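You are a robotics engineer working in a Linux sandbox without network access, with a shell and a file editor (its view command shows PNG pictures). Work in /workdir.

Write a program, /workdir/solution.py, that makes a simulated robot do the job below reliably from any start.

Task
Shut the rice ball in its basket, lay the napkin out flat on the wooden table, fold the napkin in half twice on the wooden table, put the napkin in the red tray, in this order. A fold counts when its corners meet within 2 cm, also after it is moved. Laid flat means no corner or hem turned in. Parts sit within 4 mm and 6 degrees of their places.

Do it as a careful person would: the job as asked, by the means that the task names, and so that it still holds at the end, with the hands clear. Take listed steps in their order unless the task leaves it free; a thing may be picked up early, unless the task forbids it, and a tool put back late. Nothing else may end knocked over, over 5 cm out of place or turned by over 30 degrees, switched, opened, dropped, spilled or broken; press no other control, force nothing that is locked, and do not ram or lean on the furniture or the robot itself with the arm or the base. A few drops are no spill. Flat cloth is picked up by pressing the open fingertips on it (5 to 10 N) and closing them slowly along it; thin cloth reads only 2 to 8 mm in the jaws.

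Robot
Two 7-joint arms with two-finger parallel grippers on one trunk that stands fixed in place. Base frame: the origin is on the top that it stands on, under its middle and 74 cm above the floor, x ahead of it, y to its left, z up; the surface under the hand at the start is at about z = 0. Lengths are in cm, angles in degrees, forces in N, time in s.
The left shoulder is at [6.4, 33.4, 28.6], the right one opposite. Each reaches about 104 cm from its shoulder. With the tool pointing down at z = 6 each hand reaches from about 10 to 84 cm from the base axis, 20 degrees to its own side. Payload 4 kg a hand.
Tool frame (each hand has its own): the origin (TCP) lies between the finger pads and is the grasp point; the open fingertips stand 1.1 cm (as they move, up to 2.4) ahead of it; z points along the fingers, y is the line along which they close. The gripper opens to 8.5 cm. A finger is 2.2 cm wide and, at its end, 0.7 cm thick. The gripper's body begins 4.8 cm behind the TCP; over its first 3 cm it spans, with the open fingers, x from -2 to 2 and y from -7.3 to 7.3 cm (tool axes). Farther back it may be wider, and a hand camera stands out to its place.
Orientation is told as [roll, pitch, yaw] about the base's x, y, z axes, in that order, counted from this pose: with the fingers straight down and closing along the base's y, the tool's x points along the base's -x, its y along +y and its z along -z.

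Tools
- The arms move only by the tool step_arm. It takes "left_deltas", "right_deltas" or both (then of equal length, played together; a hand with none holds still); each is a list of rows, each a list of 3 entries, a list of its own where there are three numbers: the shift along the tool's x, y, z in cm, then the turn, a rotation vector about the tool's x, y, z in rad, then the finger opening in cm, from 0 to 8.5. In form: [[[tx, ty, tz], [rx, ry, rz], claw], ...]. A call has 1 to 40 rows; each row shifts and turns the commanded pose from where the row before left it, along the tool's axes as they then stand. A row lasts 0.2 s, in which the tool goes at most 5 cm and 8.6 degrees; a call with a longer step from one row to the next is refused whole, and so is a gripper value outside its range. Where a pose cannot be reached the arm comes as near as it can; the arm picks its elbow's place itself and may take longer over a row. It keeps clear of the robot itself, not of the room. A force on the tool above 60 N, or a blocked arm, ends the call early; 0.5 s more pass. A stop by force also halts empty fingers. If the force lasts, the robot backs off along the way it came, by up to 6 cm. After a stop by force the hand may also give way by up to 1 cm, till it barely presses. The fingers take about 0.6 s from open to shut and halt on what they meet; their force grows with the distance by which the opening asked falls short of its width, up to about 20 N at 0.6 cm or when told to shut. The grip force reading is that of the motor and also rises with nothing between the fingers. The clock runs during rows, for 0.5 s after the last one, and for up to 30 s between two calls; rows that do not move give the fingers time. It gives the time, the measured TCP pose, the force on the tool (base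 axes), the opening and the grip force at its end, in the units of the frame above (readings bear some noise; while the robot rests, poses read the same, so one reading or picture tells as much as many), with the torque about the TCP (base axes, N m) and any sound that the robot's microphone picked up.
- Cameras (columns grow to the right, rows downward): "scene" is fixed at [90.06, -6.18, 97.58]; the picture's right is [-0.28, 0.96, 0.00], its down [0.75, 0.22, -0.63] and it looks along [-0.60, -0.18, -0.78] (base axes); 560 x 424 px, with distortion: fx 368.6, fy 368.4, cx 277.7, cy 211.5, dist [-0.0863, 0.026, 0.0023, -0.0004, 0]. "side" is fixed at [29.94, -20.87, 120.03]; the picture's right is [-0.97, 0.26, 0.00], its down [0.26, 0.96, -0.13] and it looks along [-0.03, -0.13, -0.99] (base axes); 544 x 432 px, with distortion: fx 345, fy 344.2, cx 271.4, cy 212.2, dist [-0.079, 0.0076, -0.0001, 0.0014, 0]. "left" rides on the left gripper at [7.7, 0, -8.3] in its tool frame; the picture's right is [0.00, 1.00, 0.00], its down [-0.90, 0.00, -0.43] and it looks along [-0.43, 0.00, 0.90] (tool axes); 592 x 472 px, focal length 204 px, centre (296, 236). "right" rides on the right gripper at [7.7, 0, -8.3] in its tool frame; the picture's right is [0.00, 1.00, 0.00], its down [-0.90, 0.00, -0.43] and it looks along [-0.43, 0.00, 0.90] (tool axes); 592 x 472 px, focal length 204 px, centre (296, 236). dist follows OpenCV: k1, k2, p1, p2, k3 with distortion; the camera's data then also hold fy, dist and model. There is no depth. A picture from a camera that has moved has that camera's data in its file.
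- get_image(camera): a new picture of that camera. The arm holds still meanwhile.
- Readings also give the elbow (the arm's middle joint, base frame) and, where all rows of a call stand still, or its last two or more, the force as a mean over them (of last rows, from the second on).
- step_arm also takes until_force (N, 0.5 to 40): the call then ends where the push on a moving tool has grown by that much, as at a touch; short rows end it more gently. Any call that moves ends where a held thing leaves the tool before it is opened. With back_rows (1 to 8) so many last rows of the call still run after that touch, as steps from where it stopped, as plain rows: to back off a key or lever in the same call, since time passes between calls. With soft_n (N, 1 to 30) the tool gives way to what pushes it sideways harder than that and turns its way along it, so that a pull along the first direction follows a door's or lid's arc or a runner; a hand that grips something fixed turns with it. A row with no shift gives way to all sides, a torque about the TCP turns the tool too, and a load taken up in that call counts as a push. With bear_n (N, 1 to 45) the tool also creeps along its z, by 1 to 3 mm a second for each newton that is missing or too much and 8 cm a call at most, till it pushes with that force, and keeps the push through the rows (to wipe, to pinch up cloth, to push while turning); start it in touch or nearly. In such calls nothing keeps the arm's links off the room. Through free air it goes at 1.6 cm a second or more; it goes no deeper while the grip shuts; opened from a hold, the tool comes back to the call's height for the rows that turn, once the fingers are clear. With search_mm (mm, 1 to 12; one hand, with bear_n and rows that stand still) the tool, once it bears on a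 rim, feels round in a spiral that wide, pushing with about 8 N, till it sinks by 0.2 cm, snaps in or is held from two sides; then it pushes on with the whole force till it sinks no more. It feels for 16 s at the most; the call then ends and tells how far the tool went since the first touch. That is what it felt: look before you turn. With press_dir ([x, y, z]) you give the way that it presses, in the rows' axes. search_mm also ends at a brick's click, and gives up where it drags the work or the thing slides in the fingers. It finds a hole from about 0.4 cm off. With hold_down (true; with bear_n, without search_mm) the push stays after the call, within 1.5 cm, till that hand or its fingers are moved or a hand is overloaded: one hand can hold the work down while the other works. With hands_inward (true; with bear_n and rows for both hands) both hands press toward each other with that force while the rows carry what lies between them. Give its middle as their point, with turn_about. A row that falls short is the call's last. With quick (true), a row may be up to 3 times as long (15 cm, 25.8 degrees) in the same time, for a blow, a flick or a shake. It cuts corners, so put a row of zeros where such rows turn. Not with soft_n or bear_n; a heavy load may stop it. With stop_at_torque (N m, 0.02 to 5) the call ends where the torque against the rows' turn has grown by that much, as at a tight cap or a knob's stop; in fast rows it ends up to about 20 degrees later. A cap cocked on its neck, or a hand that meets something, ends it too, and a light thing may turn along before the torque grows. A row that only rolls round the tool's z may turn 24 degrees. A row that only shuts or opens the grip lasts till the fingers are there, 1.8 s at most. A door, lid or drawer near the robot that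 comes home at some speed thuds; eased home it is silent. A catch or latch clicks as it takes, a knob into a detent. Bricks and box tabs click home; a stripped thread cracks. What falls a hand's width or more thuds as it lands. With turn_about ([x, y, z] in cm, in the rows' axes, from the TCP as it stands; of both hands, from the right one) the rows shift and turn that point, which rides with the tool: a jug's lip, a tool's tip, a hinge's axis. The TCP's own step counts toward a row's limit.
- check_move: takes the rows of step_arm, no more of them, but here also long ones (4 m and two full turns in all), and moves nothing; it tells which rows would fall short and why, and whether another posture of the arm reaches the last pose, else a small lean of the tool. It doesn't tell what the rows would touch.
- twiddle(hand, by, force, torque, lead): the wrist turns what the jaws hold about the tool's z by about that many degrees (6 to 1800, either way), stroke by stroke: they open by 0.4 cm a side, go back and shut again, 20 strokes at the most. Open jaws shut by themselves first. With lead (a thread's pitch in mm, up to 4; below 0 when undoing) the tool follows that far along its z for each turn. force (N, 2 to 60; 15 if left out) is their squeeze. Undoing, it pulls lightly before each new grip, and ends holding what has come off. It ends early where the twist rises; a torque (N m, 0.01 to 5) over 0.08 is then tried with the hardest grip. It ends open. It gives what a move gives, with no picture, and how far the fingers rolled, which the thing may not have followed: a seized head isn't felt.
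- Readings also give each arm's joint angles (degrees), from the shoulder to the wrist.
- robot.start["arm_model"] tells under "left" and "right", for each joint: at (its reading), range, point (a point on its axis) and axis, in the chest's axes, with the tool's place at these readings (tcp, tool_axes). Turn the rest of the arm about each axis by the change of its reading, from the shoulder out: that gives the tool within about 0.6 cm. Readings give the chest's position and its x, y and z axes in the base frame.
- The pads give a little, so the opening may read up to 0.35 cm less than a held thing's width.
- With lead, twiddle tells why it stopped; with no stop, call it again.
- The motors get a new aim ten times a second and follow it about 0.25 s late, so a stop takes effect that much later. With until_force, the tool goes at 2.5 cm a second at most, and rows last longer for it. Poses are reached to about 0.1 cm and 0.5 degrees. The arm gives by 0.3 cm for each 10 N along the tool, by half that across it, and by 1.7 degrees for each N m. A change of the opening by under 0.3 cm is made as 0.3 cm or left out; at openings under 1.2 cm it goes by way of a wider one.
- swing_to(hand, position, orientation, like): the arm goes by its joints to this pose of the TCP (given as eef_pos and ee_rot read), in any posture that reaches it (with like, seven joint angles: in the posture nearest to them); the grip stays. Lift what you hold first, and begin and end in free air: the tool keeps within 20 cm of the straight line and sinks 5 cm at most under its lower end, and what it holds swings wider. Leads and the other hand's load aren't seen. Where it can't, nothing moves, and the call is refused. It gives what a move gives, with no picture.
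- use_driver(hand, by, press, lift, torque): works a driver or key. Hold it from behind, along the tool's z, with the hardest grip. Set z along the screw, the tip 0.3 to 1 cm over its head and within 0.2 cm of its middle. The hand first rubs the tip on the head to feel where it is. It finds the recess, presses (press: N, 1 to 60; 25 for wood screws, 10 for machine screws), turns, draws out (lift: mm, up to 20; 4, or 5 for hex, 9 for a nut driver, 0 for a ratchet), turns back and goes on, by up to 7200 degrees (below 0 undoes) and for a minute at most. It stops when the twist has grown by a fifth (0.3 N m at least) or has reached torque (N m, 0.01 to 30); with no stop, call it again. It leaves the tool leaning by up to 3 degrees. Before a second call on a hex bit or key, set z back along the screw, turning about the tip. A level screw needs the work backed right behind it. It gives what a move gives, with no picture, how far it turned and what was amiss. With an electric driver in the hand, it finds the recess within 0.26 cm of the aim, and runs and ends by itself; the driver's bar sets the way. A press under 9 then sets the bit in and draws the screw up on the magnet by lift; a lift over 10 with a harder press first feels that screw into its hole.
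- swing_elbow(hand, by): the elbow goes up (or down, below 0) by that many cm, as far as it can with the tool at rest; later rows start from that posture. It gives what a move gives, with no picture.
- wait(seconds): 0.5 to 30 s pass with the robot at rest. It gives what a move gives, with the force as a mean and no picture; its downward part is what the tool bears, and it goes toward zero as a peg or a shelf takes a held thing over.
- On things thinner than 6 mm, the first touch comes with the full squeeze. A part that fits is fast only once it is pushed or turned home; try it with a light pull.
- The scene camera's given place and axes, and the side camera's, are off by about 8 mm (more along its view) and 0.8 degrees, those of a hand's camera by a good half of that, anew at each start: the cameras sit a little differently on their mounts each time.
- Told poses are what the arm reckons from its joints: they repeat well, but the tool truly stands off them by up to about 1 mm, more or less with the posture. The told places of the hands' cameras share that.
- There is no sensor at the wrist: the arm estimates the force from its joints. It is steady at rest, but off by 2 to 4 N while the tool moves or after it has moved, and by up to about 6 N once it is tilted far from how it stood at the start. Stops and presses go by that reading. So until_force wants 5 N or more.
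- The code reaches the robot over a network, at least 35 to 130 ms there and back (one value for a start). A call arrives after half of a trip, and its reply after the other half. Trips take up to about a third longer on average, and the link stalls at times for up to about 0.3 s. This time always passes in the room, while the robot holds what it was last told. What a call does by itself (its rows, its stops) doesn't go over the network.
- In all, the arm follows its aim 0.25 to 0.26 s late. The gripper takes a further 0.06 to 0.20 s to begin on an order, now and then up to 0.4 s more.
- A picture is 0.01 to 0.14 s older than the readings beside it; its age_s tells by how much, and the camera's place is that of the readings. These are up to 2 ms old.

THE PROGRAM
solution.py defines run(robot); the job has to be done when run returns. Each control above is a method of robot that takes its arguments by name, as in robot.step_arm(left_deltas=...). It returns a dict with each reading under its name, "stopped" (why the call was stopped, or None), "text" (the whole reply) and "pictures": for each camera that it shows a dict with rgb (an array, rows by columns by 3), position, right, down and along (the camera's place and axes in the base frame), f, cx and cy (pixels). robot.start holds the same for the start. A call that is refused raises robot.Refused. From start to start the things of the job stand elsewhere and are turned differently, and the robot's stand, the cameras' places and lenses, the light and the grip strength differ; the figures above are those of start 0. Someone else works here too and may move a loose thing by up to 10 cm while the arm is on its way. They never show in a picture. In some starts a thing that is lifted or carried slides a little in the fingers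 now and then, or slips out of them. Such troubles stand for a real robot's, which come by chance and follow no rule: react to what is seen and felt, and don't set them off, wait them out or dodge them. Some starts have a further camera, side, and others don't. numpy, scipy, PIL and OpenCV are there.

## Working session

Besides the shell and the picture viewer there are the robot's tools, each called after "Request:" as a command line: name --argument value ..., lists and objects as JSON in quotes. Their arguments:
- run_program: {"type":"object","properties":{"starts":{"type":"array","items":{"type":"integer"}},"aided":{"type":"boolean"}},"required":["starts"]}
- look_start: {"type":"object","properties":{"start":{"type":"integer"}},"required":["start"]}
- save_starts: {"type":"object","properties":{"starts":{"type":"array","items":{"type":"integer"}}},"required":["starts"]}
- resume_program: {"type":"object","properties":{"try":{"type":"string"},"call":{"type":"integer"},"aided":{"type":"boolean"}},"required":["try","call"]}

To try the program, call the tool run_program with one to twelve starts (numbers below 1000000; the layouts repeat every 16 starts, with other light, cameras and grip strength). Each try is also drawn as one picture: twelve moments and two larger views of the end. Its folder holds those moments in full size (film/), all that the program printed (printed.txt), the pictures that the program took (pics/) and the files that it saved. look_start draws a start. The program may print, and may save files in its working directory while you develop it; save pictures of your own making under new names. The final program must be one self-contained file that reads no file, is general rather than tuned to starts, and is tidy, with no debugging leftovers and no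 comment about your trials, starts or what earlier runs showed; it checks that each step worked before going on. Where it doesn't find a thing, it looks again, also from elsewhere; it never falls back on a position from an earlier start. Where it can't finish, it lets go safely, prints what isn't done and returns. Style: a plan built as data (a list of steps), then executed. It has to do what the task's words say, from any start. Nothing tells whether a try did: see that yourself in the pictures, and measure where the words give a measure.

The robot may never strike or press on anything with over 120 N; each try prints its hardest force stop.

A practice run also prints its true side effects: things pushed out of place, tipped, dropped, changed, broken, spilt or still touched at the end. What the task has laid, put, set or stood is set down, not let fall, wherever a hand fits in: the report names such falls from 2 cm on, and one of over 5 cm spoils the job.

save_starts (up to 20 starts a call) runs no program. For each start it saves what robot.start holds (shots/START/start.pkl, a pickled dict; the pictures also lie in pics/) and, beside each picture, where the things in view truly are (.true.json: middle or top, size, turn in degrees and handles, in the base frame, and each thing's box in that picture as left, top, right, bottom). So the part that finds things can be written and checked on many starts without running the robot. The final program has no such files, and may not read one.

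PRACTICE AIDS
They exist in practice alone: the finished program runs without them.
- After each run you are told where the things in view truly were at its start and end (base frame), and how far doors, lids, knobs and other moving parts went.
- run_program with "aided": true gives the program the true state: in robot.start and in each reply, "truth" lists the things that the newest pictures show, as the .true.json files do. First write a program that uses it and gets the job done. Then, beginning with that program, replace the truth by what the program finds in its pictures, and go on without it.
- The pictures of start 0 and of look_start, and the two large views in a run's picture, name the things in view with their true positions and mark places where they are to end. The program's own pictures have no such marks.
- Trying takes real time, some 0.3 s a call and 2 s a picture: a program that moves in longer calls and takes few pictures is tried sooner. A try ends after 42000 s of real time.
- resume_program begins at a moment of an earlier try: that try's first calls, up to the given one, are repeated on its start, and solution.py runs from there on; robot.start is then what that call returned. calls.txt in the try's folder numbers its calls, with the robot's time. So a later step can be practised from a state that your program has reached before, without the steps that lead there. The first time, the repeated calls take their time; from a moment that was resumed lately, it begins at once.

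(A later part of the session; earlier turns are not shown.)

```bash
cd /workdir && ls && wc -l src/* dev/*.py solution.py && cat src/10_geometry* src/20_rig*
```

```text
__pycache__
dev
mont.py
pics
runs
shots
solution.py
src
start0
summ.py
v
    90 src/10_geometry.py
   253 src/20_rig.py
   155 src/30_views.py
   121 src/32_things_view.py
    92 src/35_cloth_view.py
   104 src/36_weave_view.py
   149 src/50_cloth_hands.py
   148 src/60_job.py
   183 src/65_basket.py
   230 src/70_flatten.py
   260 src/80_folds.py
    61 src/90_plan.py
     2 dev/arm.py
    14 dev/crop.py
    15 dev/draw.py
    22 dev/e1.py
    52 dev/e10.py
    68 dev/e11.py
    15 dev/e12.py
    14 dev/e13.py
    28 dev/e14.py
    22 dev/e15.py
    28 dev/e16.py
     6 dev/e17.py
    22 dev/e18.py
    15 dev/e19.py
    16 dev/e2.py
     6 dev/e20.py
    21 dev/e21.py
    10 dev/e22.py
    63 dev/e23.py
    54 dev/e24.py
     7 dev/e25.py
    18 dev/e26.py
    10 dev/e27.py
    56 dev/e28.py
    19 dev/e29.py
    27 dev/e3.py
    20 dev/e30.py
    44 dev/e31.py
    20 dev/e32.py
     7 dev/e33.py
    43 dev/e4.py
    18 dev/e5.py
    33 dev/e6.py
    33 dev/e7.py
    35 dev/e8.py
    36 dev/e9.py
    58 dev/face.py
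     9 dev/from.py
     4 dev/full.py
    66 dev/hooks.py
   121 dev/k0.py
   191 dev/k1.py
    30 dev/lib2.py
    11 dev/mk.py
     1 dev/mnt.py
    72 dev/mock.py
    11 dev/mounts.py
    27 dev/off.py
   117 dev/old_80_folds.py
    10 dev/own.py
    15 dev/pm.py
    13 dev/seq.py
    12 dev/side.py
     8 dev/t1.py
    21 dev/t10.py
    21 dev/t11.py
     7 dev/t12.py
    15 dev/t13.py
    16 dev/t14.py
    15 dev/t2.py
    11 dev/t3.py
    17 dev/t4.py
    18 dev/t5.py
    12 dev/t6.py
    22 dev/t7.py
    20 dev/t8.py
    16 dev/t9.py
     1 dev/var.py
    92 dev/vis0.py
   137 dev/x0.py
    11 dev/zs.py
  1933 solution.py
  5926 total
from collections import namedtuple

import cv2
import numpy as np
from scipy.ndimage import gaussian_filter1d, maximum_filter1d
from scipy.optimize import least_squares
from scipy.spatial.transform import Rotation

# ---------------------------------------------------------------- geometry

HANDS = ("left", "right")
SIDE = {"left": 1, "right": -1}
OTHER = {"left": "right", "right": "left"}
TOOL_DOWN = np.diag([-1.0, 1.0, -1.0])
CAMERA_ON_TOOL = np.array([7.7, 0.0, -8.3])
WRIST_TO_TCP = 31.0
SHUT_TIP = 2.45          # how far the shut fingertips stand ahead of the TCP
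FINGER_WIDTH = 2.2
FINGER_THICKNESS = 0.7
FINGERTIP_EDGES = np.array([[-1.1, 0.0, 1.1], [0.96, 0.0, 1.1]])     # of the open jaws, far from the camera and near it


class Failed(Exception):
    """A step cannot be finished."""


def unit(v):
    v = np.asarray(v, float)
    return v / (np.linalg.norm(v) + 1e-12)


def dist(a, b):
    return float(np.linalg.norm(np.asarray(a, float) - np.asarray(b, float)))


def heading(v):
    return float(np.degrees(np.arctan2(v[1], v[0])))


def toward(degrees):
    return np.array([np.cos(np.radians(degrees)), np.sin(np.radians(degrees))])


def left_of(v):
    return np.array([-v[1], v[0]])


def cross(a, b):
    return a[..., 0] * b[..., 1] - a[..., 1] * b[..., 0]


def wrap(angle, period=360.0):
    return (angle + period / 2) % period - period / 2


class Pose(namedtuple("Pose", "p yaw lean")):
    """TCP place, heading, and the fingers' lean as a level vector in degrees."""

    @property
    def tilt(self):
        return Rotation.from_rotvec([self.lean[1], -self.lean[0], 0.0], degrees=True)

    @property
    def axes(self):
        return (self.tilt * Rotation.from_euler("z", self.yaw, degrees=True)).as_matrix() @ TOOL_DOWN

    @property
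    def camera(self):
        return self.p + self.axes @ CAMERA_ON_TOOL

    @property
    def tips(self):
        return self.p + self.axes[:, 2] * SHUT_TIP

    def shifted(self, xy=(0.0, 0.0), z=0.0):
        return self._replace(p=self.p + np.r_[xy, z])

    def at_height(self, z):
        return self._replace(p=np.r_[self.p[:2], z])


def pose(xy, z, yaw, lean=(0.0, 0.0)):
    return Pose(np.r_[np.asarray(xy, float)[:2], z], float(yaw), np.asarray(lean, float))


def tip_pose(xy, height, yaw, lean=(0.0, 0.0)):
    """The pose that has the shut fingertips over xy, that high above the table."""
    at = pose(xy, height, yaw, lean)
    edge = FINGER_WIDTH / 2 * abs(at.axes[2, 0]) + FINGER_THICKNESS * abs(at.axes[2, 1])
    return at._replace(p=at.p - at.axes[:, 2] * SHUT_TIP + [0.0, 0.0, edge])


# ---------------------------------------------------------------- the arms

class Arm:
    """Kinematics of one arm, from the model that the robot reports."""

    def __init__(self, start, hand):
        model = start["arm_model"][hand]
        origin, frame = np.array(start["chest position"]), np.array(start["chest axes"])
        self.zero = np.array(model["at"], float)
        self.points = origin + np.array(model["point"]) @ frame
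        self.axes = np.array([unit(a) for a in np.array(model["axis"]) @ frame])
        self.tcp = origin + np.array(model["tcp"]) @ frame
        self.tool = (np.array(model["tool_axes"]) @ frame).T
        self.base = self.points[0, :2]
        self.shoulder = np.r_[self.base, self.points[1, 2]]

    def forward(self, joints):
        turn, shift = np.eye(3), np.zeros(3)
        steps = Rotation.from_rotvec(self.axes * (joints - self.zero)[:, None], degrees=True)
        for step, point in zip(steps.as_matrix(), self.points):
            shift = shift + turn @ (point - step @ point)
            turn = turn @ step
        return turn @ self.tcp + shift, turn @ self.tool

    def bearing(self, p):
        return heading(np.asarray(p)[:2] - self.base)

    def elbow(self, at):
        """The wrist's and the elbow's place for a pose, with the elbow straight above the line to the wrist."""
        wrist = at.p - at.axes[:, 2] * WRIST_TO_TCP
        out = wrist - self.shoulder
        far, upper, fore = np.linalg.norm(out), dist(*self.points[[1, 3]]), dist(*self.points[[3, 5]])
        rise = np.arcsin(out[2] / far) + np.arccos(np.clip((upper ** 2 + far ** 2 - fore ** 2) / (2 * upper * far), -1, 1))
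        return wrist, self.shoulder + upper * np.r_[unit(out[:2]) * np.cos(rise), np.sin(rise)]

    def stop(self, at):
        """The heading at which the last joint would stand at its stop."""
        wrist, elbow = self.elbow(at)
        out = unit(wrist[:2] - self.base)
        forearm = np.r_[out * max((wrist - elbow)[:2] @ out, 10.0), wrist[2] - elbow[2]]
        return heading(out) + wrap(heading(at.tilt.inv().apply(forearm)) - heading(out))

    def unwind(self, at):
        """The same pose, its heading counted within the range of the last joint."""
        stop = self.stop(at)
        return at._replace(yaw=stop + (at.yaw - stop) % 360.0)

    def wrist_room(self, at):
        """Degrees left before the last joint's stop; the heading is taken as it is counted."""
        return 175.0 - abs(at.yaw - self.stop(at) - 180.0)

    def cramped(self, at):
        """Whether the wrist is too near the shoulder, or the elbow swings out toward the walls behind and on the left."""
        wrist, elbow = self.elbow(at)
        reach = (elbow - self.shoulder)[:2] @ unit(wrist[:2] - self.base)
        return dist(wrist, self.shoulder) < 25.5 or reach < -9.0 or elbow[1] > abs(self.base[1]) + 1.5

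    def upright_posture(self, at):
        """Joint angles for a pose with the elbow straight above the line to the hand."""
        at = self.unwind(at)
        sense = self.axes[0, 2]
        guess = [sense * self.bearing(at.p), 25.0, 95.0, 0.0, 60.0, sense * (at.yaw - self.stop(at) - 180.0)]
        goal = at.axes

        def miss(free):
            p, axes = self.forward(np.insert(free, 2, 0.0))
            return np.r_[p - at.p, 20.0 * Rotation.from_matrix(axes @ goal.T).as_rotvec()]

        return np.insert(least_squares(miss, guess, max_nfev=30).x, 2, 0.0)


class Rig:
    """Moves the hands through poses in the base frame and keeps the last readings."""

    def __init__(self, robot):
        self.robot = robot
        self.state = robot.start
        self.arms = {h: Arm(robot.start, h) for h in HANDS}
        self.asked = {h: min(8.5, self.gap(h)) if self.gap(h) > 1.0 else 0.0 for h in HANDS}
        self.mounts = {h: np.zeros(3) for h in HANDS}

    def gap(self, hand):
        return self.state[hand + "_finger_gap"]

    def force(self, hand):
        return np.array(self.state.get(hand + "_mean force", self.state[hand + "_force"]))

    def pose(self, hand):
        turn = Rotation.from_euler("xyz", self.state[hand + "_ee_rot"], degrees=True)
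        down = turn.apply([0.0, 0.0, -1.0])
        lean = unit(down[:2]) * np.degrees(np.arccos(np.clip(-down[2], -1.0, 1.0)))
        level = Rotation.from_rotvec([lean[1], -lean[0], 0.0], degrees=True).inv() * turn
        at = Pose(np.array(self.state[hand + "_eef_pos"], float), heading(level.apply([1, 0, 0])), lean)
        arm = self.arms[hand]
        counted = arm.stop(at) + 180.0 + arm.axes[0, 2] * self.state[hand + "_joint angles"][6]
        return at._replace(yaw=counted + wrap(at.yaw - counted))

    def picture(self, camera):
        picture = self.robot.get_image(camera=camera)["pictures"][camera]
        if camera not in HANDS: return picture  #DEV
        return dict(remounted(picture, self.mounts[camera]), gap=self.gap(camera))

    def wait(self, seconds):
        self.state = self.robot.wait(seconds=seconds)

    def play(self, rows, **options):
        """Runs rows for one or both hands; tells whether they ran without a stop."""
        count = len(next(iter(rows.values())))
        for i in range(0, count, 40):
            part = {h + "_deltas": r[i:i + 40] for h, r in rows.items()}
            self.state = self.robot.step_arm(**part, **options)
            if self.state["stopped"]:
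                return False
        return True

    def fingers(self, hands, gaps, drifts=None, **options):
        """Steps the fingers through the given openings; a hand with a drift moves that far in step with them."""
        rows = {}
        for hand in hands:
            shares = np.diff([self.asked[hand], *gaps]) / (gaps[-1] - self.asked[hand] or 1.0)
            shift = np.r_[(drifts or {}).get(hand, np.zeros(2)), 0.0][:3] @ self.pose(hand).axes
            rows[hand] = [[(share * shift).tolist(), [0.0] * 3, float(gap)] for share, gap in zip(shares, gaps)]
            self.asked[hand] = float(gaps[-1])
        return self.play(rows, **options)

    def rows(self, ways, speed):
        """Rows along waypoints, in step for all hands given and eased at both ends."""
        knots = {h: np.array([np.r_[w.p, w.yaw, w.lean] for w in [self.pose(h), *map(self.arms[h].unwind, way)]])
                 for h, way in ways.items()}
        legs = 1e-3
        for k in knots.values():
            d = np.diff(k, axis=0)
            shift = np.linalg.norm(d[:, :3], axis=1) / speed
            turn = np.linalg.norm(d[:, 3:], axis=1) / 8.0
            legs = np.maximum(legs, np.maximum(shift, turn))
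        marks = np.r_[0.0, np.cumsum(legs)]
        count = 1
        while True:
            pace = np.minimum(np.minimum(np.arange(count), np.arange(count)[::-1]) + 1, 3) / 3.0
            if pace.sum() >= marks[-1]:
                break
            count += 1
        along = np.r_[0.0, np.cumsum(pace)] / pace.sum() * marks[-1]
        rows = {}
        for hand, k in knots.items():
            line = np.array([np.interp(along, marks, column) for column in k.T]).T
            poses = [Pose(v[:3], v[3], v[4:]) for v in line]
            rows[hand] = [[(a.axes.T @ (b.p - a.p)).tolist(),
                           Rotation.from_matrix(a.axes.T @ b.axes).as_rotvec().tolist(),
                           self.asked[hand]] for a, b in zip(poses, poses[1:])]
        return rows

    def arrived(self, hand, goal):
        now = self.pose(hand)
        return dist(now.p, goal.p) < 1.0 and np.trace(now.axes.T @ goal.axes) > 2.99

    def sweep(self, ways, speed=4.0, gap=None, **options):
        """Moves through waypoints (speed in cm a row); tells whether the hands arrived."""
        if gap is not None:
            self.asked.update({h: float(gap) for h in ways})
        self.play(self.rows(ways, speed), **options)
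        return all(self.arrived(h, way[-1]) for h, way in ways.items())

    def go(self, hand, *way, **options):
        return self.sweep({hand: way}, **options)

    def elbow_sag(self, hand):
        """How far the elbow stands off the upright plane through shoulder and wrist."""
        arm, now = self.arms[hand], self.pose(hand)
        out = unit((now.p - now.axes[:, 2] * WRIST_TO_TCP)[:2] - arm.base)
        return abs(cross(out, np.array(self.state[hand + "_elbow"][:2]) - arm.base))

    def raise_elbow(self, hand, sag=7.0):
        if self.elbow_sag(hand) > sag:
            self.state = self.robot.swing_elbow(hand=hand, by=20.0)

    def plain_way(self, hand, goal):
        """Whether the hand can go straight to the pose with no risk of the elbow drifting aside."""
        arm, now = self.arms[hand], self.pose(hand)
        swing = wrap(arm.bearing(goal.p) - arm.bearing(now.p))
        return abs(swing) < 60.0 and abs(goal.yaw - now.yaw - swing) < 100.0 and self.elbow_sag(hand) < 8.0

    def travel(self, hand, goal, gap=None, over=14.0):
        """Takes an empty hand to a pose through free air, with its elbow upright."""
        arm, now = self.arms[hand], self.pose(hand)
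        goal = arm.unwind(goal)
        top = goal.at_height(max(goal.p[2], over))
        way = [now.at_height(over)] if now.p[2] < over - 1.0 else []
        if not self.plain_way(hand, goal):
            if way:
                self.go(hand, *way)
            way = []
            turn = Rotation.from_matrix(top.axes @ TOOL_DOWN).as_euler("xyz", degrees=True)
            try:
                self.state = self.robot.swing_to(hand=hand, position=top.p.tolist(), orientation=turn.tolist(),
                                                 like=arm.upright_posture(top).tolist())
            except self.robot.Refused:
                self.raise_elbow(hand)
        return self.go(hand, *way, top, goal, speed=4.8, gap=gap)

    def travel_all(self, goals, gap=None, over=10.0):
        """Takes empty hands to their poses: together where the way is plain, else one after the other."""
        goals = {h: self.arms[h].unwind(g) for h, g in goals.items()}
        if len(goals) > 1 and all(self.plain_way(h, g) for h, g in goals.items()):
            ways = {h: [at.at_height(max(over, at.p[2])) for at in (self.pose(h), g)] + [g] for h, g in goals.items()}
            if self.sweep(ways, 4.8, gap=gap):
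                return True
        order = sorted(goals, key=lambda h: -min(dist(self.pose(other).p[:2], goals[h].p[:2]) for other in HANDS if other != h))
        late = [h for h in order if not self.travel(h, goals[h], gap=gap, over=over)]
        return all([self.travel(h, goals[h], gap=gap, over=over) for h in late])

    def rise(self, hands, by=9.0):
        self.sweep({h: [self.pose(h).shifted(z=by)] for h in hands})

    def pick_yaw(self, hand, xy, yaw, turn=0.0, later=()):
        """The heading or its opposite, whichever leaves the wrist room, also after a turn at the later places."""
        arm, now = self.arms[hand], self.pose(hand).yaw

        def worth(choice):
            first = arm.unwind(pose(xy, 5.0, choice))
            rooms = [arm.wrist_room(at) for at in [first] + [pose(place, 5.0, first.yaw + turn) for place in later]]
            return min(*rooms, 45.0) - 0.05 * abs(first.yaw - now), first.yaw

        return max(worth(yaw), worth(yaw + 180.0))[1]

    def reachable(self, hand, xy, height, yaw, level=True):
        """A fingertip pose that leans, if need be, to keep the wrist off the arm's own column.

        With level, it leans only so that both open fingertips stay equally high; else the fingers point backward.
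        """
        arm = self.arms[hand]
        way = toward(yaw) * np.sign((arm.base - np.asarray(xy)[:2]) @ toward(yaw)) if level else toward(180.0)
        for lean in range(0, 31, 2):
            at = tip_pose(xy, height, yaw, way * lean)
            if not arm.cramped(at):
                break
        return at

    def free_yaw(self, hand, xy, multiple=1):
        """The heading nearest to the present one that leaves the wrist room over xy."""
        arm, now = self.arms[hand], self.pose(hand).yaw
        free = [yaw for yaw in range(-180, 541, multiple) if arm.wrist_room(pose(xy, 5.0, yaw)) > 35.0]
        return min(free, key=lambda yaw: abs(yaw - now))

    def look_pose(self, hand, xy, height, yaw=None, lean=3.0):
        """The pose that has the hand's camera at that height over xy, or as little beyond it as the arm needs."""
        arm, yaw = self.arms[hand], self.free_yaw(hand, xy) if yaw is None else yaw
        at = pose(xy, height, yaw, -lean * toward(yaw))
        at = at._replace(p=at.p - at.axes @ CAMERA_ON_TOOL)
        further = [at.shifted(step * unit(xy - arm.base + (5.0, 0.0))) for step in range(25)]
        return next((at for at in further if not arm.cramped(at)), further[0])
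```

```bash
cd /workdir && cat src/30_views* src/32_* src/35_* src/36_*
```

```text
# ---------------------------------------------------------------- pictures

def camera_axes(picture):
    return np.array([picture["right"], picture["down"], picture["along"]], float)


def project(picture, points):
    """Pixels of points in the base frame."""
    q = (np.asarray(points, float) - picture["position"]) @ camera_axes(picture).T
    depth = np.maximum(q[..., 2], 1e-3)
    x, y = q[..., 0] / depth, q[..., 1] / depth
    if "dist" in picture:
        k1, k2, p1, p2, k3 = picture["dist"]
        r2 = np.minimum(x * x + y * y, 2.0)
        k = 1 + r2 * (k1 + r2 * (k2 + r2 * k3))
        x, y = (x * k + 2 * p1 * x * y + p2 * (r2 + 2 * x * x),
                y * k + p1 * (r2 + 2 * y * y) + 2 * p2 * x * y)
    return np.stack([picture["f"] * x + picture["cx"],
                     picture.get("fy", picture["f"]) * y + picture["cy"]], -1)


def remounted(picture, shift):
    """The picture with its camera shifted in the camera's own axes."""
    return dict(picture, position=picture["position"] + shift @ camera_axes(picture))


def mount_error(picture, at, gap):
    """How far a hand camera truly stands off its told place, in its own axes.

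    It is read from the dark shapes of the wide open fingertips in front of bare wood.
    """
    left, top = int(picture["cx"]) - 120, int(picture["cy"]) + 10
    light = cv2.resize(picture["rgb"][top:top + 70, left:left + 240].mean(-1), None, fx=4, fy=4,
                       interpolation=cv2.INTER_CUBIC)
    parts = cv2.connectedComponents((light < 0.7 * np.median(light[:, 320:640])).astype(np.uint8))[1]
    columns, rows = [], []
    for foot, inner in ((parts[-1, :300], np.max), (parts[-1, -300:], np.min)):
        if not foot.any():
            return None
        down, across = np.nonzero(parts == np.bincount(foot[foot > 0]).argmax())
        columns.append((inner(across) / 4 + left - picture["cx"]) / picture["f"])
        rows.append((down.min() / 4 + top - picture["cy"]) / picture["f"])
    if not 0.55 < columns[1] - columns[0] < 0.85 or abs(rows[1] - rows[0]) > 0.015:
        return None
    far, near = (at.p + FINGERTIP_EDGES @ at.axes.T - picture["position"]) @ camera_axes(picture).T
    ahead = far[2] - gap / (columns[1] - columns[0])
    return np.array([far[0] - np.mean(columns) * (far[2] - ahead), near[1] - np.mean(rows) * (near[2] - ahead), ahead])


def behind_gripper(picture, pixels):
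    """Whether the hand's own fingers or body cover these pixels of its camera."""
    out = abs(pixels[..., 0] - picture["cx"]) / picture["f"] - picture["gap"] / 24.6
    down = (pixels[..., 1] - picture["cy"]) / picture["f"] - 0.05 - 0.007 * picture["gap"]
    return (down > 0.35) | ((down > 0.0) & (out > -0.05 - 0.2 * down) & (out < 0.18 + 1.5 * down))


def sample(image, pixels):
    pixels = np.asarray(pixels, np.float32)
    flat = pixels.reshape(-1, pixels.shape[-2], 2) if pixels.ndim > 2 else pixels.reshape(1, -1, 2)
    values = cv2.remap(image, flat[..., 0], flat[..., 1], cv2.INTER_LINEAR, borderMode=cv2.BORDER_REPLICATE)
    return values.reshape(pixels.shape[:-1] + image.shape[2:])


class TopView:
    """A picture redrawn as seen from straight above, for what lies at one height."""

    def __init__(self, picture, centre, half, z=0.1, step=0.1):
        self.picture, self.step = picture, step
        self.origin = np.asarray(centre, float)[:2] - half
        rows, columns = np.mgrid[0:int(2 * half / step), 0:int(2 * half / step)]
        self.grid = self.origin + np.stack([rows, columns], -1) * step
        pixels = project(picture, np.dstack([self.grid, np.full(rows.shape, z)])).astype(np.float32)
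        height, width = picture["rgb"].shape[:2]
        self.seen = ((pixels > 0) & (pixels < [width - 1, height - 1])).all(-1) & ~behind_gripper(picture, pixels)
        self.rgb = cv2.remap(picture["rgb"], pixels[..., 0], pixels[..., 1], cv2.INTER_CUBIC,
                             borderMode=cv2.BORDER_REPLICATE)
        smooth = cv2.GaussianBlur(self.rgb.astype(np.float32), (0, 0), 1.0) + 6.0
        self.light = smooth.mean(-1)
        self.warmth = np.log(smooth[..., 0] / smooth[..., 2])
        self.redness = np.log(smooth[..., 0] / smooth[..., 1])

    def place(self, pixels):
        return self.origin + np.asarray(pixels, float)[..., ::-1] * self.step

    def pixels(self, places):
        return ((np.asarray(places, float)[..., :2] - self.origin) / self.step)[..., ::-1]

    def at(self, image, places):
        return sample(image.astype(np.float32), self.pixels(places))

    def morph(self, mask, operation, radius):
        disc = cv2.getStructuringElement(cv2.MORPH_ELLIPSE, (2 * max(1, round(radius / self.step)) + 1,) * 2)
        return cv2.morphologyEx(mask.astype(np.uint8), operation, disc) > 0

    def distance_from(self, mask):
        return cv2.distanceTransform((~mask).astype(np.uint8), cv2.DIST_L2, 5) * self.step

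    def band(self, inner, outer):
        """A kernel that averages over a ring, and the angle of each of its cells."""
        reach = int(outer / self.step) + 1
        x, y = np.mgrid[-reach:reach + 1, -reach:reach + 1] * self.step
        weight = np.clip(np.minimum(np.hypot(x, y) - inner, outer - np.hypot(x, y)) / self.step + 0.5, 0, 1)
        return weight / weight.sum(), np.arctan2(y, x)

    def mean(self, image, inner, outer):
        return cv2.filter2D(image.astype(np.float32), -1, self.band(inner, outer)[0])

    def roundness(self, inner, outer):
        """From -1 to 1, how well the edges in a ring around each place run along that ring."""
        slopes = np.array([np.gradient(layer, self.step) for layer in (np.log(self.light), self.warmth)])
        xx, yy, xy = ((slopes[:, i] * slopes[:, k]).sum(0) for i, k in ((0, 0), (1, 1), (0, 1)))
        weight, angle = self.band(inner, outer)
        power = (xx + yy + 0.05) / np.maximum(self.seen, 1e-6)
        return (cv2.filter2D((xx - yy) / power, -1, weight * np.cos(2 * angle))
                + cv2.filter2D(2 * xy / power, -1, weight * np.sin(2 * angle)))

    def peak(self, score, least):
        """The middle of the highest hill of the score, if it is that high."""
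        if score.max() < least:
            return None
        top = self.grid.reshape(-1, 2)[score.argmax()]
        weight = np.maximum(score - 0.8 * score.max(), 0) * (np.linalg.norm(self.grid - top, axis=-1) < 0.8)
        return (self.grid * weight[..., None]).sum((0, 1)) / weight.sum()

    def outline(self, mask):
        """The border of the mask's largest part, anticlockwise, a point every millimetre."""
        contours = cv2.findContours(mask.astype(np.uint8), cv2.RETR_EXTERNAL, cv2.CHAIN_APPROX_NONE)[0]
        points = self.place(max(contours, key=cv2.contourArea)[:, 0])
        if cross(points, np.roll(points, -1, 0)).sum() < 0:
            points = points[::-1]
        points = gaussian_filter1d(points, 1.5, axis=0, mode="wrap")
        points = np.vstack([points, points[:1]])
        run = np.r_[0.0, np.cumsum(np.linalg.norm(np.diff(points, axis=0), axis=1))]
        marks = np.arange(0.0, run[-1], 0.1)
        return np.c_[np.interp(marks, run, points[:, 0]), np.interp(marks, run, points[:, 1])]


def filled_part(mask, weights):
    """The connected part of the mask that holds most of the weights, holes filled."""
    count, labels = cv2.connectedComponents(mask.astype(np.uint8))
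    part = np.zeros(mask.shape, np.uint8)
    if count > 1:
        best = 1 + np.argmax(np.bincount(labels.ravel(), weights.ravel(), count)[1:])
        contours = cv2.findContours((labels == best).astype(np.uint8), cv2.RETR_EXTERNAL, cv2.CHAIN_APPROX_NONE)[0]
        cv2.drawContours(part, contours, -1, 1, -1)
    return part > 0


def fit_line(points):
    """A point on the line through the points, and its direction from first to last."""
    middle = points.mean(0)
    way = np.linalg.svd(points - middle, full_matrices=False)[2][0]
    return middle, way if way @ (points[-1] - points[0]) > 0 else -way


# ---------------------------------------------------------------- seeing the table and what stands on it

BALL_RADIUS, BALL_MIDDLE = 2.65, 2.2
BASKET_RIM, BASKET_FLOOR = 8.0, 3.4
LID_RADIUS, LID_TOP, KNOB_RADIUS, KNOB_TOP = 4.7, 3.8, 1.1, 6.0
LID_SEAT = 4.6           # height of the lid's lower edge when it sits on the basket
BOARD = 1.0              # thickness of the board that things may stand on
TRAY, TRAY_RIM, TRAY_FLOOR = 25.0, 2.0, 0.4
TABLE_LENGTH = 139.0


class Tray(namedtuple("Tray", "middle turn")):
    """Where the tray stands and how it is turned."""

    def covers(self, places, margin=0.0):
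        sides = np.array([toward(self.turn), toward(self.turn + 90.0)])
        return abs((places - self.middle) @ sides.T).max(-1) < TRAY / 2 + margin

    def rim_pose(self, z):
        """The pose that has the middle of its right-hand rim between the jaws."""
        return pose(self.middle - toward(self.turn + 90.0) * (TRAY / 2 - 0.2), z, self.turn + 180.0)


class Table(namedtuple("Table", "front left")):
    """The x of the table's front edge and the y of its left end."""

    @property
    def right(self):
        return self.left - TABLE_LENGTH

    def holds(self, places, margin=0.0):
        x, y = places[..., 0], places[..., 1]
        return (x < self.front + margin) & (y < self.left + margin) & (y > self.right - margin)

    def wood(self, picture):
        """Warmth, redness and light of the bare top in a picture."""
        view = TopView(picture, picture["position"], 30.0, 0.0, 0.5)
        top = view.seen & self.holds(view.grid) & (view.warmth > 0.2) & (view.redness < 0.5)
        if not top.any():
            raise Failed("the table is not in view")
        return [np.median(layer[top]) for layer in (view.warmth, view.redness, view.light)]


def find_table(picture):
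    """The table's edges, seen from above its front left part."""
    view = TopView(picture, picture["position"], 50.0, 0.0, 0.25)
    ahead, across = np.moveaxis(view.grid - picture["position"][:2], -1, 0)
    under = (abs(ahead + 3.0) < 12.0) & (abs(across) < 30.0) & (view.redness < 0.5)
    warmth, light = np.percentile(view.warmth[under], 60), np.median(view.light[under])
    wood = view.seen & (view.warmth > warmth - 0.2) & (view.light > 0.55 * light)
    top = filled_part(view.morph(view.morph(wood, cv2.MORPH_OPEN, 0.5), cv2.MORPH_CLOSE, 1.0), under)
    fronts = np.where(top, view.grid[..., 0], -1e3).max(0)[abs(across[0] + 4.0) < 20.0]
    ends = np.where(top, view.grid[..., 1], -1e3).max(1)[abs(ahead[:, 0] + 2.0) < 9.0]
    edges = np.array([np.median(fronts), np.median(ends)])
    steady = min(np.mean(abs(fronts - edges[0]) < 1.0), np.mean(abs(ends - edges[1]) < 1.0)) > 0.5
    return Table(*(edges - (0.15, 0.6))) if steady and abs(edges - picture["position"][:2]).max() < 42.0 else None


def front_edge(picture, table, ys):
    """The x of the table's front edge, from a picture that shows it bare at these y."""
    xs = table.front + np.arange(-1.5, 1.5, 0.05)
    points = np.stack([*np.meshgrid(xs, ys), np.zeros((len(ys), len(xs)))], -1)
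    colours = np.log(sample(picture["rgb"].astype(np.float32), project(picture, points)) + 20.0)
    change = np.linalg.norm(gaussian_filter1d(np.median(colours, axis=0), 3.0, axis=0, order=1), axis=1)
    return float(xs[change.argmax()])


def find_tray(picture, table, centre, half):
    view = TopView(picture, centre, half, TRAY_RIM, 0.15)
    red = view.seen & table.holds(view.grid, 6.0) & (view.redness > table.wood(picture)[1] + 0.4)
    red = filled_part(view.morph(red, cv2.MORPH_CLOSE, 0.6), red)
    if red.sum() < 100:
        return None
    middle, sides, turn = cv2.minAreaRect(view.outline(red).astype(np.float32))
    return Tray(np.array(middle), wrap(turn, 90.0)) if np.abs(np.subtract(sides, TRAY)).max() < 2.0 else None


def find_ball(picture, table, centre, half, foot=BOARD / 2):
    """A round, pale, bright patch with nothing blue in it."""
    view = TopView(picture, centre, half, foot + BALL_MIDDLE + 0.6)
    warmth, _, light = table.wood(picture)
    pale = (abs(view.warmth - warmth + 0.38) < 0.24) & (view.light > 0.6 * light)
    fits = table.holds(view.grid, 2.0) & (view.mean(pale, -1.0, BALL_RADIUS - 0.6) > 0.8)
    return view.peak(view.roundness(BALL_RADIUS - 0.25, BALL_RADIUS + 0.25) * fits, 0.33)


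def knob_contrast(view):
    """How much darker and redder each place is than the ring around it."""
    shade = view.redness - 0.5 * np.log(view.light)
    return view.mean(shade, -1.0, KNOB_RADIUS - 0.2) - view.mean(shade, KNOB_RADIUS + 0.7, KNOB_RADIUS + 1.7)


def find_lid(picture, table, centre, half, foot=BOARD / 2):
    """The place of the knob: a small dark round in the middle of a large one."""
    knobs = TopView(picture, centre, half, foot + KNOB_TOP - 0.3)
    discs = TopView(picture, centre, half, foot + LID_TOP)
    disc = cv2.dilate(discs.roundness(LID_RADIUS - 0.25, LID_RADIUS + 0.25), np.ones((13, 13)))
    warm = knobs.mean(knobs.warmth, -1.0, 3.0) > table.wood(picture)[0] - 0.25
    fits = table.holds(knobs.grid, 1.0) & warm & (disc > 0.25) & (knob_contrast(knobs) > 0.15)
    return knobs.peak(knobs.roundness(KNOB_RADIUS - 0.2, KNOB_RADIUS + 0.2) * fits, 0.4)


def find_basket(picture, table, centre, half):
    """A wicker-coloured ring with no knob in its middle."""
    view = TopView(picture, centre, half, BASKET_RIM)
    knob = cv2.dilate(knob_contrast(TopView(picture, centre, half, KNOB_TOP)) *
                      (view.mean(view.warmth, 2.6, 3.4) < view.mean(view.warmth, -1.0, 2.0) + 0.1), np.ones((15, 15)))
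    warm = view.mean(view.warmth, 3.3, 3.9) > table.wood(picture)[0] - 0.05
    return view.peak(view.roundness(3.5, 4.1) * (table.holds(view.grid, 1.0) & warm & (knob < 0.15)), 0.3)


def board_under(picture, table, place, radius):
    """The share of a circle round a thing that runs over the board, and the heading toward that share."""
    view = TopView(picture, place, radius + 8.0, BOARD)
    warmth, _, light = table.wood(picture)
    board = view.morph((abs(view.warmth - warmth + 0.45) < 0.2) & (view.light > 0.6 * light), cv2.MORPH_OPEN, 0.4)
    ring = np.array([toward(a) for a in range(0, 360, 5)])
    on_board = view.at(board, place + ring * radius) > 0.5
    return float(on_board.mean()), heading(ring[on_board].sum(0))


# ---------------------------------------------------------------- seeing the napkin

NAPKIN = 35.0            # side of the napkin
CHECK = NAPKIN / 20      # side of one of its checks

# u and v run along the two edges; match tells how well the checks fit a true corner that lies
# flat, and blue which of the two edges has a blue stripe along it.
Corner = namedtuple("Corner", "tip u v match blue")


class Cloth:
    """The napkin as one top view shows it."""

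    def __init__(self, view, mask):
        self.view, self.mask = view, mask
        self.outline = view.outline(mask)
        self.area = mask.sum() * view.step ** 2
        self.middle = view.grid[mask].mean(0)
        self.depth = view.distance_from(~mask)
        self.corners = sorted(self.find_corners(), key=lambda c: -c.match)

    @classmethod
    def find(cls, view, allowed, least):
        """The blue checks and the pale ones among them, told from the wood by their colour."""
        usable = view.seen & allowed
        lit = usable & (view.light > 45)
        if lit.sum() < 500:
            return None
        wood = np.percentile(view.warmth[lit], 85)
        blue = view.morph(usable & (view.warmth < wood - 0.95) & (view.rgb[..., 2] > 45), cv2.MORPH_OPEN, 0.2)
        if blue.sum() * view.step ** 2 < least / 5:
            return None
        away = view.distance_from(blue)
        core = view.morph(blue, cv2.MORPH_CLOSE, 2.0)
        white = np.percentile(view.warmth[core], 85)
        around = (lit & (away > 3.5) & (away < 8.0) & (abs(view.warmth - wood) < 0.3)).astype(np.float32)
        window = (int(20 / view.step),) * 2
        local = (cv2.blur(view.warmth * around, window) + 1e-3 * wood) / (cv2.blur(around, window) + 1e-3)
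        bright = view.light > 0.3 * np.percentile(view.light[core], 85)
        pale = usable & (view.warmth < (white + local) / 2) & (away < 3.2) & (bright | core)
        mask = filled_part(view.morph(pale, cv2.MORPH_OPEN, 0.2), blue)
        return cls(view, mask) if mask.sum() * view.step ** 2 > least else None

    def inside(self, places):
        """How far inside the outline the places lie."""
        return self.view.at(self.depth, places)

    def weave(self, tip, u, v, size=5.2):
        """How well the checks fit those of a corner at tip, and which edges are blue."""
        a, b = np.meshgrid(*[np.arange(0.3, size, 0.2)] * 2, indexing="ij")
        seen = -self.view.at(self.view.warmth, tip + a[..., None] * u + b[..., None] * v)
        seen = unit(seen - seen.mean())
        fits = []
        for blue in ((0, 0), (0, 1), (1, 0), (1, 1)):
            p, q = (b // CHECK + blue[0]) % 2, (a // CHECK + blue[1]) % 2
            model = 0.25 * (p + q) + 0.5 * p * q
            fits.append((float((unit(model - model.mean()) * seen).sum()), blue))
        return max(fits)

    def find_corners(self):
        line, count = self.outline, len(self.outline)
        ahead, behind = np.roll(line, -25, 0) - line, line - np.roll(line, 25, 0)
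        turn = np.degrees(np.arctan2(cross(behind, ahead), (behind * ahead).sum(1)))
        for i in np.flatnonzero((turn > 45) & (turn == maximum_filter1d(turn, 31, mode="wrap"))):
            a, u = fit_line(line[(i + np.arange(6, 50)) % count])
            b, v = fit_line(line[(i - np.arange(6, 50)) % count])
            angle = np.degrees(np.arctan2(cross(u, v), u @ v))
            if 25 < angle < 140:
                tip = a + u * cross(b - a, v) / cross(u, v)
                tip = tip if dist(tip, line[i]) < 1.0 else line[i]
                match, blue = self.weave(tip, u, v)
                yield Corner(tip, u, v, match - max(0.0, abs(angle - 90) - 28) / 100, blue)

    def quad(self):
        """The four points of the outline that span the most, anticlockwise."""
        points = self.outline[::2]
        hull = points[np.sort(cv2.convexHull(points.astype(np.float32), returnPoints=False)[:, 0])]
        across = hull[None] - hull[:, None]
        sides = cross(across[:, :, None], across[:, None, :])
        i, k = np.unravel_index(np.argmax(sides.max(2) - sides.min(2)), sides.shape[:2])
        return hull[[i, sides[i, k].argmin(), k, sides[i, k].argmax()]]

    def ends(self):
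        """The rear and the front pair of those four points, the left one of each first."""
        corners = sorted(self.quad(), key=lambda p: p[0])
        return [np.array(sorted(pair, key=lambda p: -p[1])) for pair in (corners[:2], corners[2:])]

    def corner_at(self, point, within=1.5):
        near = [c for c in self.corners if dist(c.tip, point) < within]
        return near[0] if near else None


class Weave:
    """The lattice of blue checks on the napkin's top layer; it maps the table to the cloth and back.

    Cloth coordinates are in cm, the first running roughly along x and the second along y.
    """

    def __init__(self, cloth):
        self.cloth = cloth
        view = cloth.view
        blue = (view.warmth < np.mean(np.percentile(view.warmth[cloth.mask], [10, 50]))) & cloth.mask
        _, _, stats, middles = cv2.connectedComponentsWithStats(view.morph(blue, cv2.MORPH_OPEN, 0.3).astype(np.uint8))
        size = stats[:, cv2.CC_STAT_AREA] * (view.step / CHECK) ** 2
        self.places, self.marks = self.chain(view.place(middles[(size > 0.4) & (size < 1.5)]))

    @staticmethod
    def chain(spots):
        """Numbers the spots from the middle outward, each by its step from a neighbour."""
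        steps = (spots[:, None] - spots[None]).reshape(-1, 2) @ [1.0, 1.0j]
        steps = steps[abs(abs(steps) - 2 * CHECK) < 0.5]
        if len(steps) < 8:
            return np.zeros((0, 2)), np.zeros((0, 2))
        first = toward(np.degrees(np.angle((steps ** 4).sum())) / 4)
        frame = 2 * CHECK * np.array([first, left_of(first)])
        found = {(0, 0): int(np.linalg.norm(spots - spots.mean(0), axis=1).argmin())}
        queue = [(0, 0)]
        for i, k in queue:
            for step in ((1, 0), (0, 1), (-1, 0), (0, -1)):
                cell = (i + step[0], k + step[1])
                off = np.linalg.norm(spots - spots[found[i, k]] - step @ frame, axis=1)
                if cell not in found and off.min() < 0.9 and off.argmin() not in found.values():
                    found[cell] = int(off.argmin())
                    queue.append(cell)
        return spots[list(found.values())], 2 * CHECK * np.array(list(found), float)

    @staticmethod
    def carry(points, source, target):
        """Maps points by the affine map that fits the pairs nearest to each."""
        offset = source[None] - np.atleast_2d(points)[:, None]
        far = (offset ** 2).sum(-1)
        weight = np.exp((far.min(1, keepdims=True) - far) / 18.0) + 1e-4
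        design = np.concatenate([np.ones(far.shape + (1,)), offset], -1)
        weighted = (design * weight[..., None]).transpose(0, 2, 1)
        fit = np.linalg.solve(weighted @ design + 1e-6 * np.eye(3), weighted @ target)
        return fit[:, 0].reshape(np.shape(points))

    def on_table(self, marks):
        return self.carry(marks, self.marks, self.places)

    def on_cloth(self, places):
        return self.carry(places, self.places, self.marks)

    @property
    def whole(self):
        """Whether every row and every column of blue checks shows."""
        return len(self.marks) >= 85 and np.allclose(np.ptp(self.marks, axis=0), NAPKIN - 2 * CHECK)

    def extent(self):
        """The napkin's middle in cloth coordinates, and the signs of the way from there to its blue corner."""
        checks = (self.marks.min(0) + self.marks.max(0)) / 2
        seen = np.percentile(self.on_cloth(self.cloth.outline[::3]), [10, 90], axis=0).mean(0)
        blue = np.where(checks > seen, 1, -1)
        return checks - blue * CHECK / 2, blue

    def shortfall(self, place):
        """By how much the outline falls short of the napkin's corner that is nearest to the place."""
        middle = self.extent()[0]
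        way = unit(np.sign(self.on_cloth(place) - middle))
        return NAPKIN / 2 ** 0.5 - ((self.on_cloth(self.cloth.outline) - middle) @ way).max()

    def spread_out(self):
        """Whether all of the napkin shows: the blue checks, and every corner and hem around them."""
        if not self.whole:
            return False
        border = abs(self.on_cloth(self.cloth.outline) - self.extent()[0])
        hems = border[border.min(1) < NAPKIN / 2 - 2.5].max(1)
        log('   SHORT', np.array([self.shortfall(c) for c in self.cloth.quad()]), NAPKIN / 2 - hems.min())  #DEV
        return max(map(self.shortfall, self.cloth.quad())) < 0.9 and hems.min() > NAPKIN / 2 - 0.9

    def middle_line(self, axis, inset):
        """The ends of the line between two rows of checks that halves the napkin, the rear or left one first."""
        outline = self.on_cloth(self.cloth.outline[::3])
        across = (np.round(np.percentile(outline[:, 1 - axis], [8, 92]).mean() / CHECK - 0.5) + 0.5) * CHECK
        along = outline[abs(outline[:, 1 - axis] - across) < 2.5, axis]
        ends = np.array([[along.min() + inset, across], [along.max() - inset, across]])
        return self.on_table(ends[::-1, ::-1] if axis else ends)


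def crease_offset(picture, at, nearest):
    """The step from the jaws' middle to the border between two rows of checks.

    The checks are read on both sides of the jaws, from nearest outward, so that it
    works over the flat cloth and on a ridge that has been pinched up alike.
    """
    view = TopView(picture, at.tips, 7.0, step=0.05)
    across = unit(at.axes[:2, 1])
    strip = at.tips[:2] - np.outer(np.arange(0.0, 1.2, 0.1), toward(at.yaw))
    waves = 1.0
    for side in (1, -1):
        steps = side * (nearest + np.arange(0.025, 2 * CHECK, 0.05))
        shade = view.at(view.warmth, strip[:, None] + np.outer(steps, across)).mean(0)
        waves = waves * (shade @ np.exp(1j * np.pi * steps / CHECK))
    return across * np.angle(-waves) * CHECK / (2 * np.pi)
```

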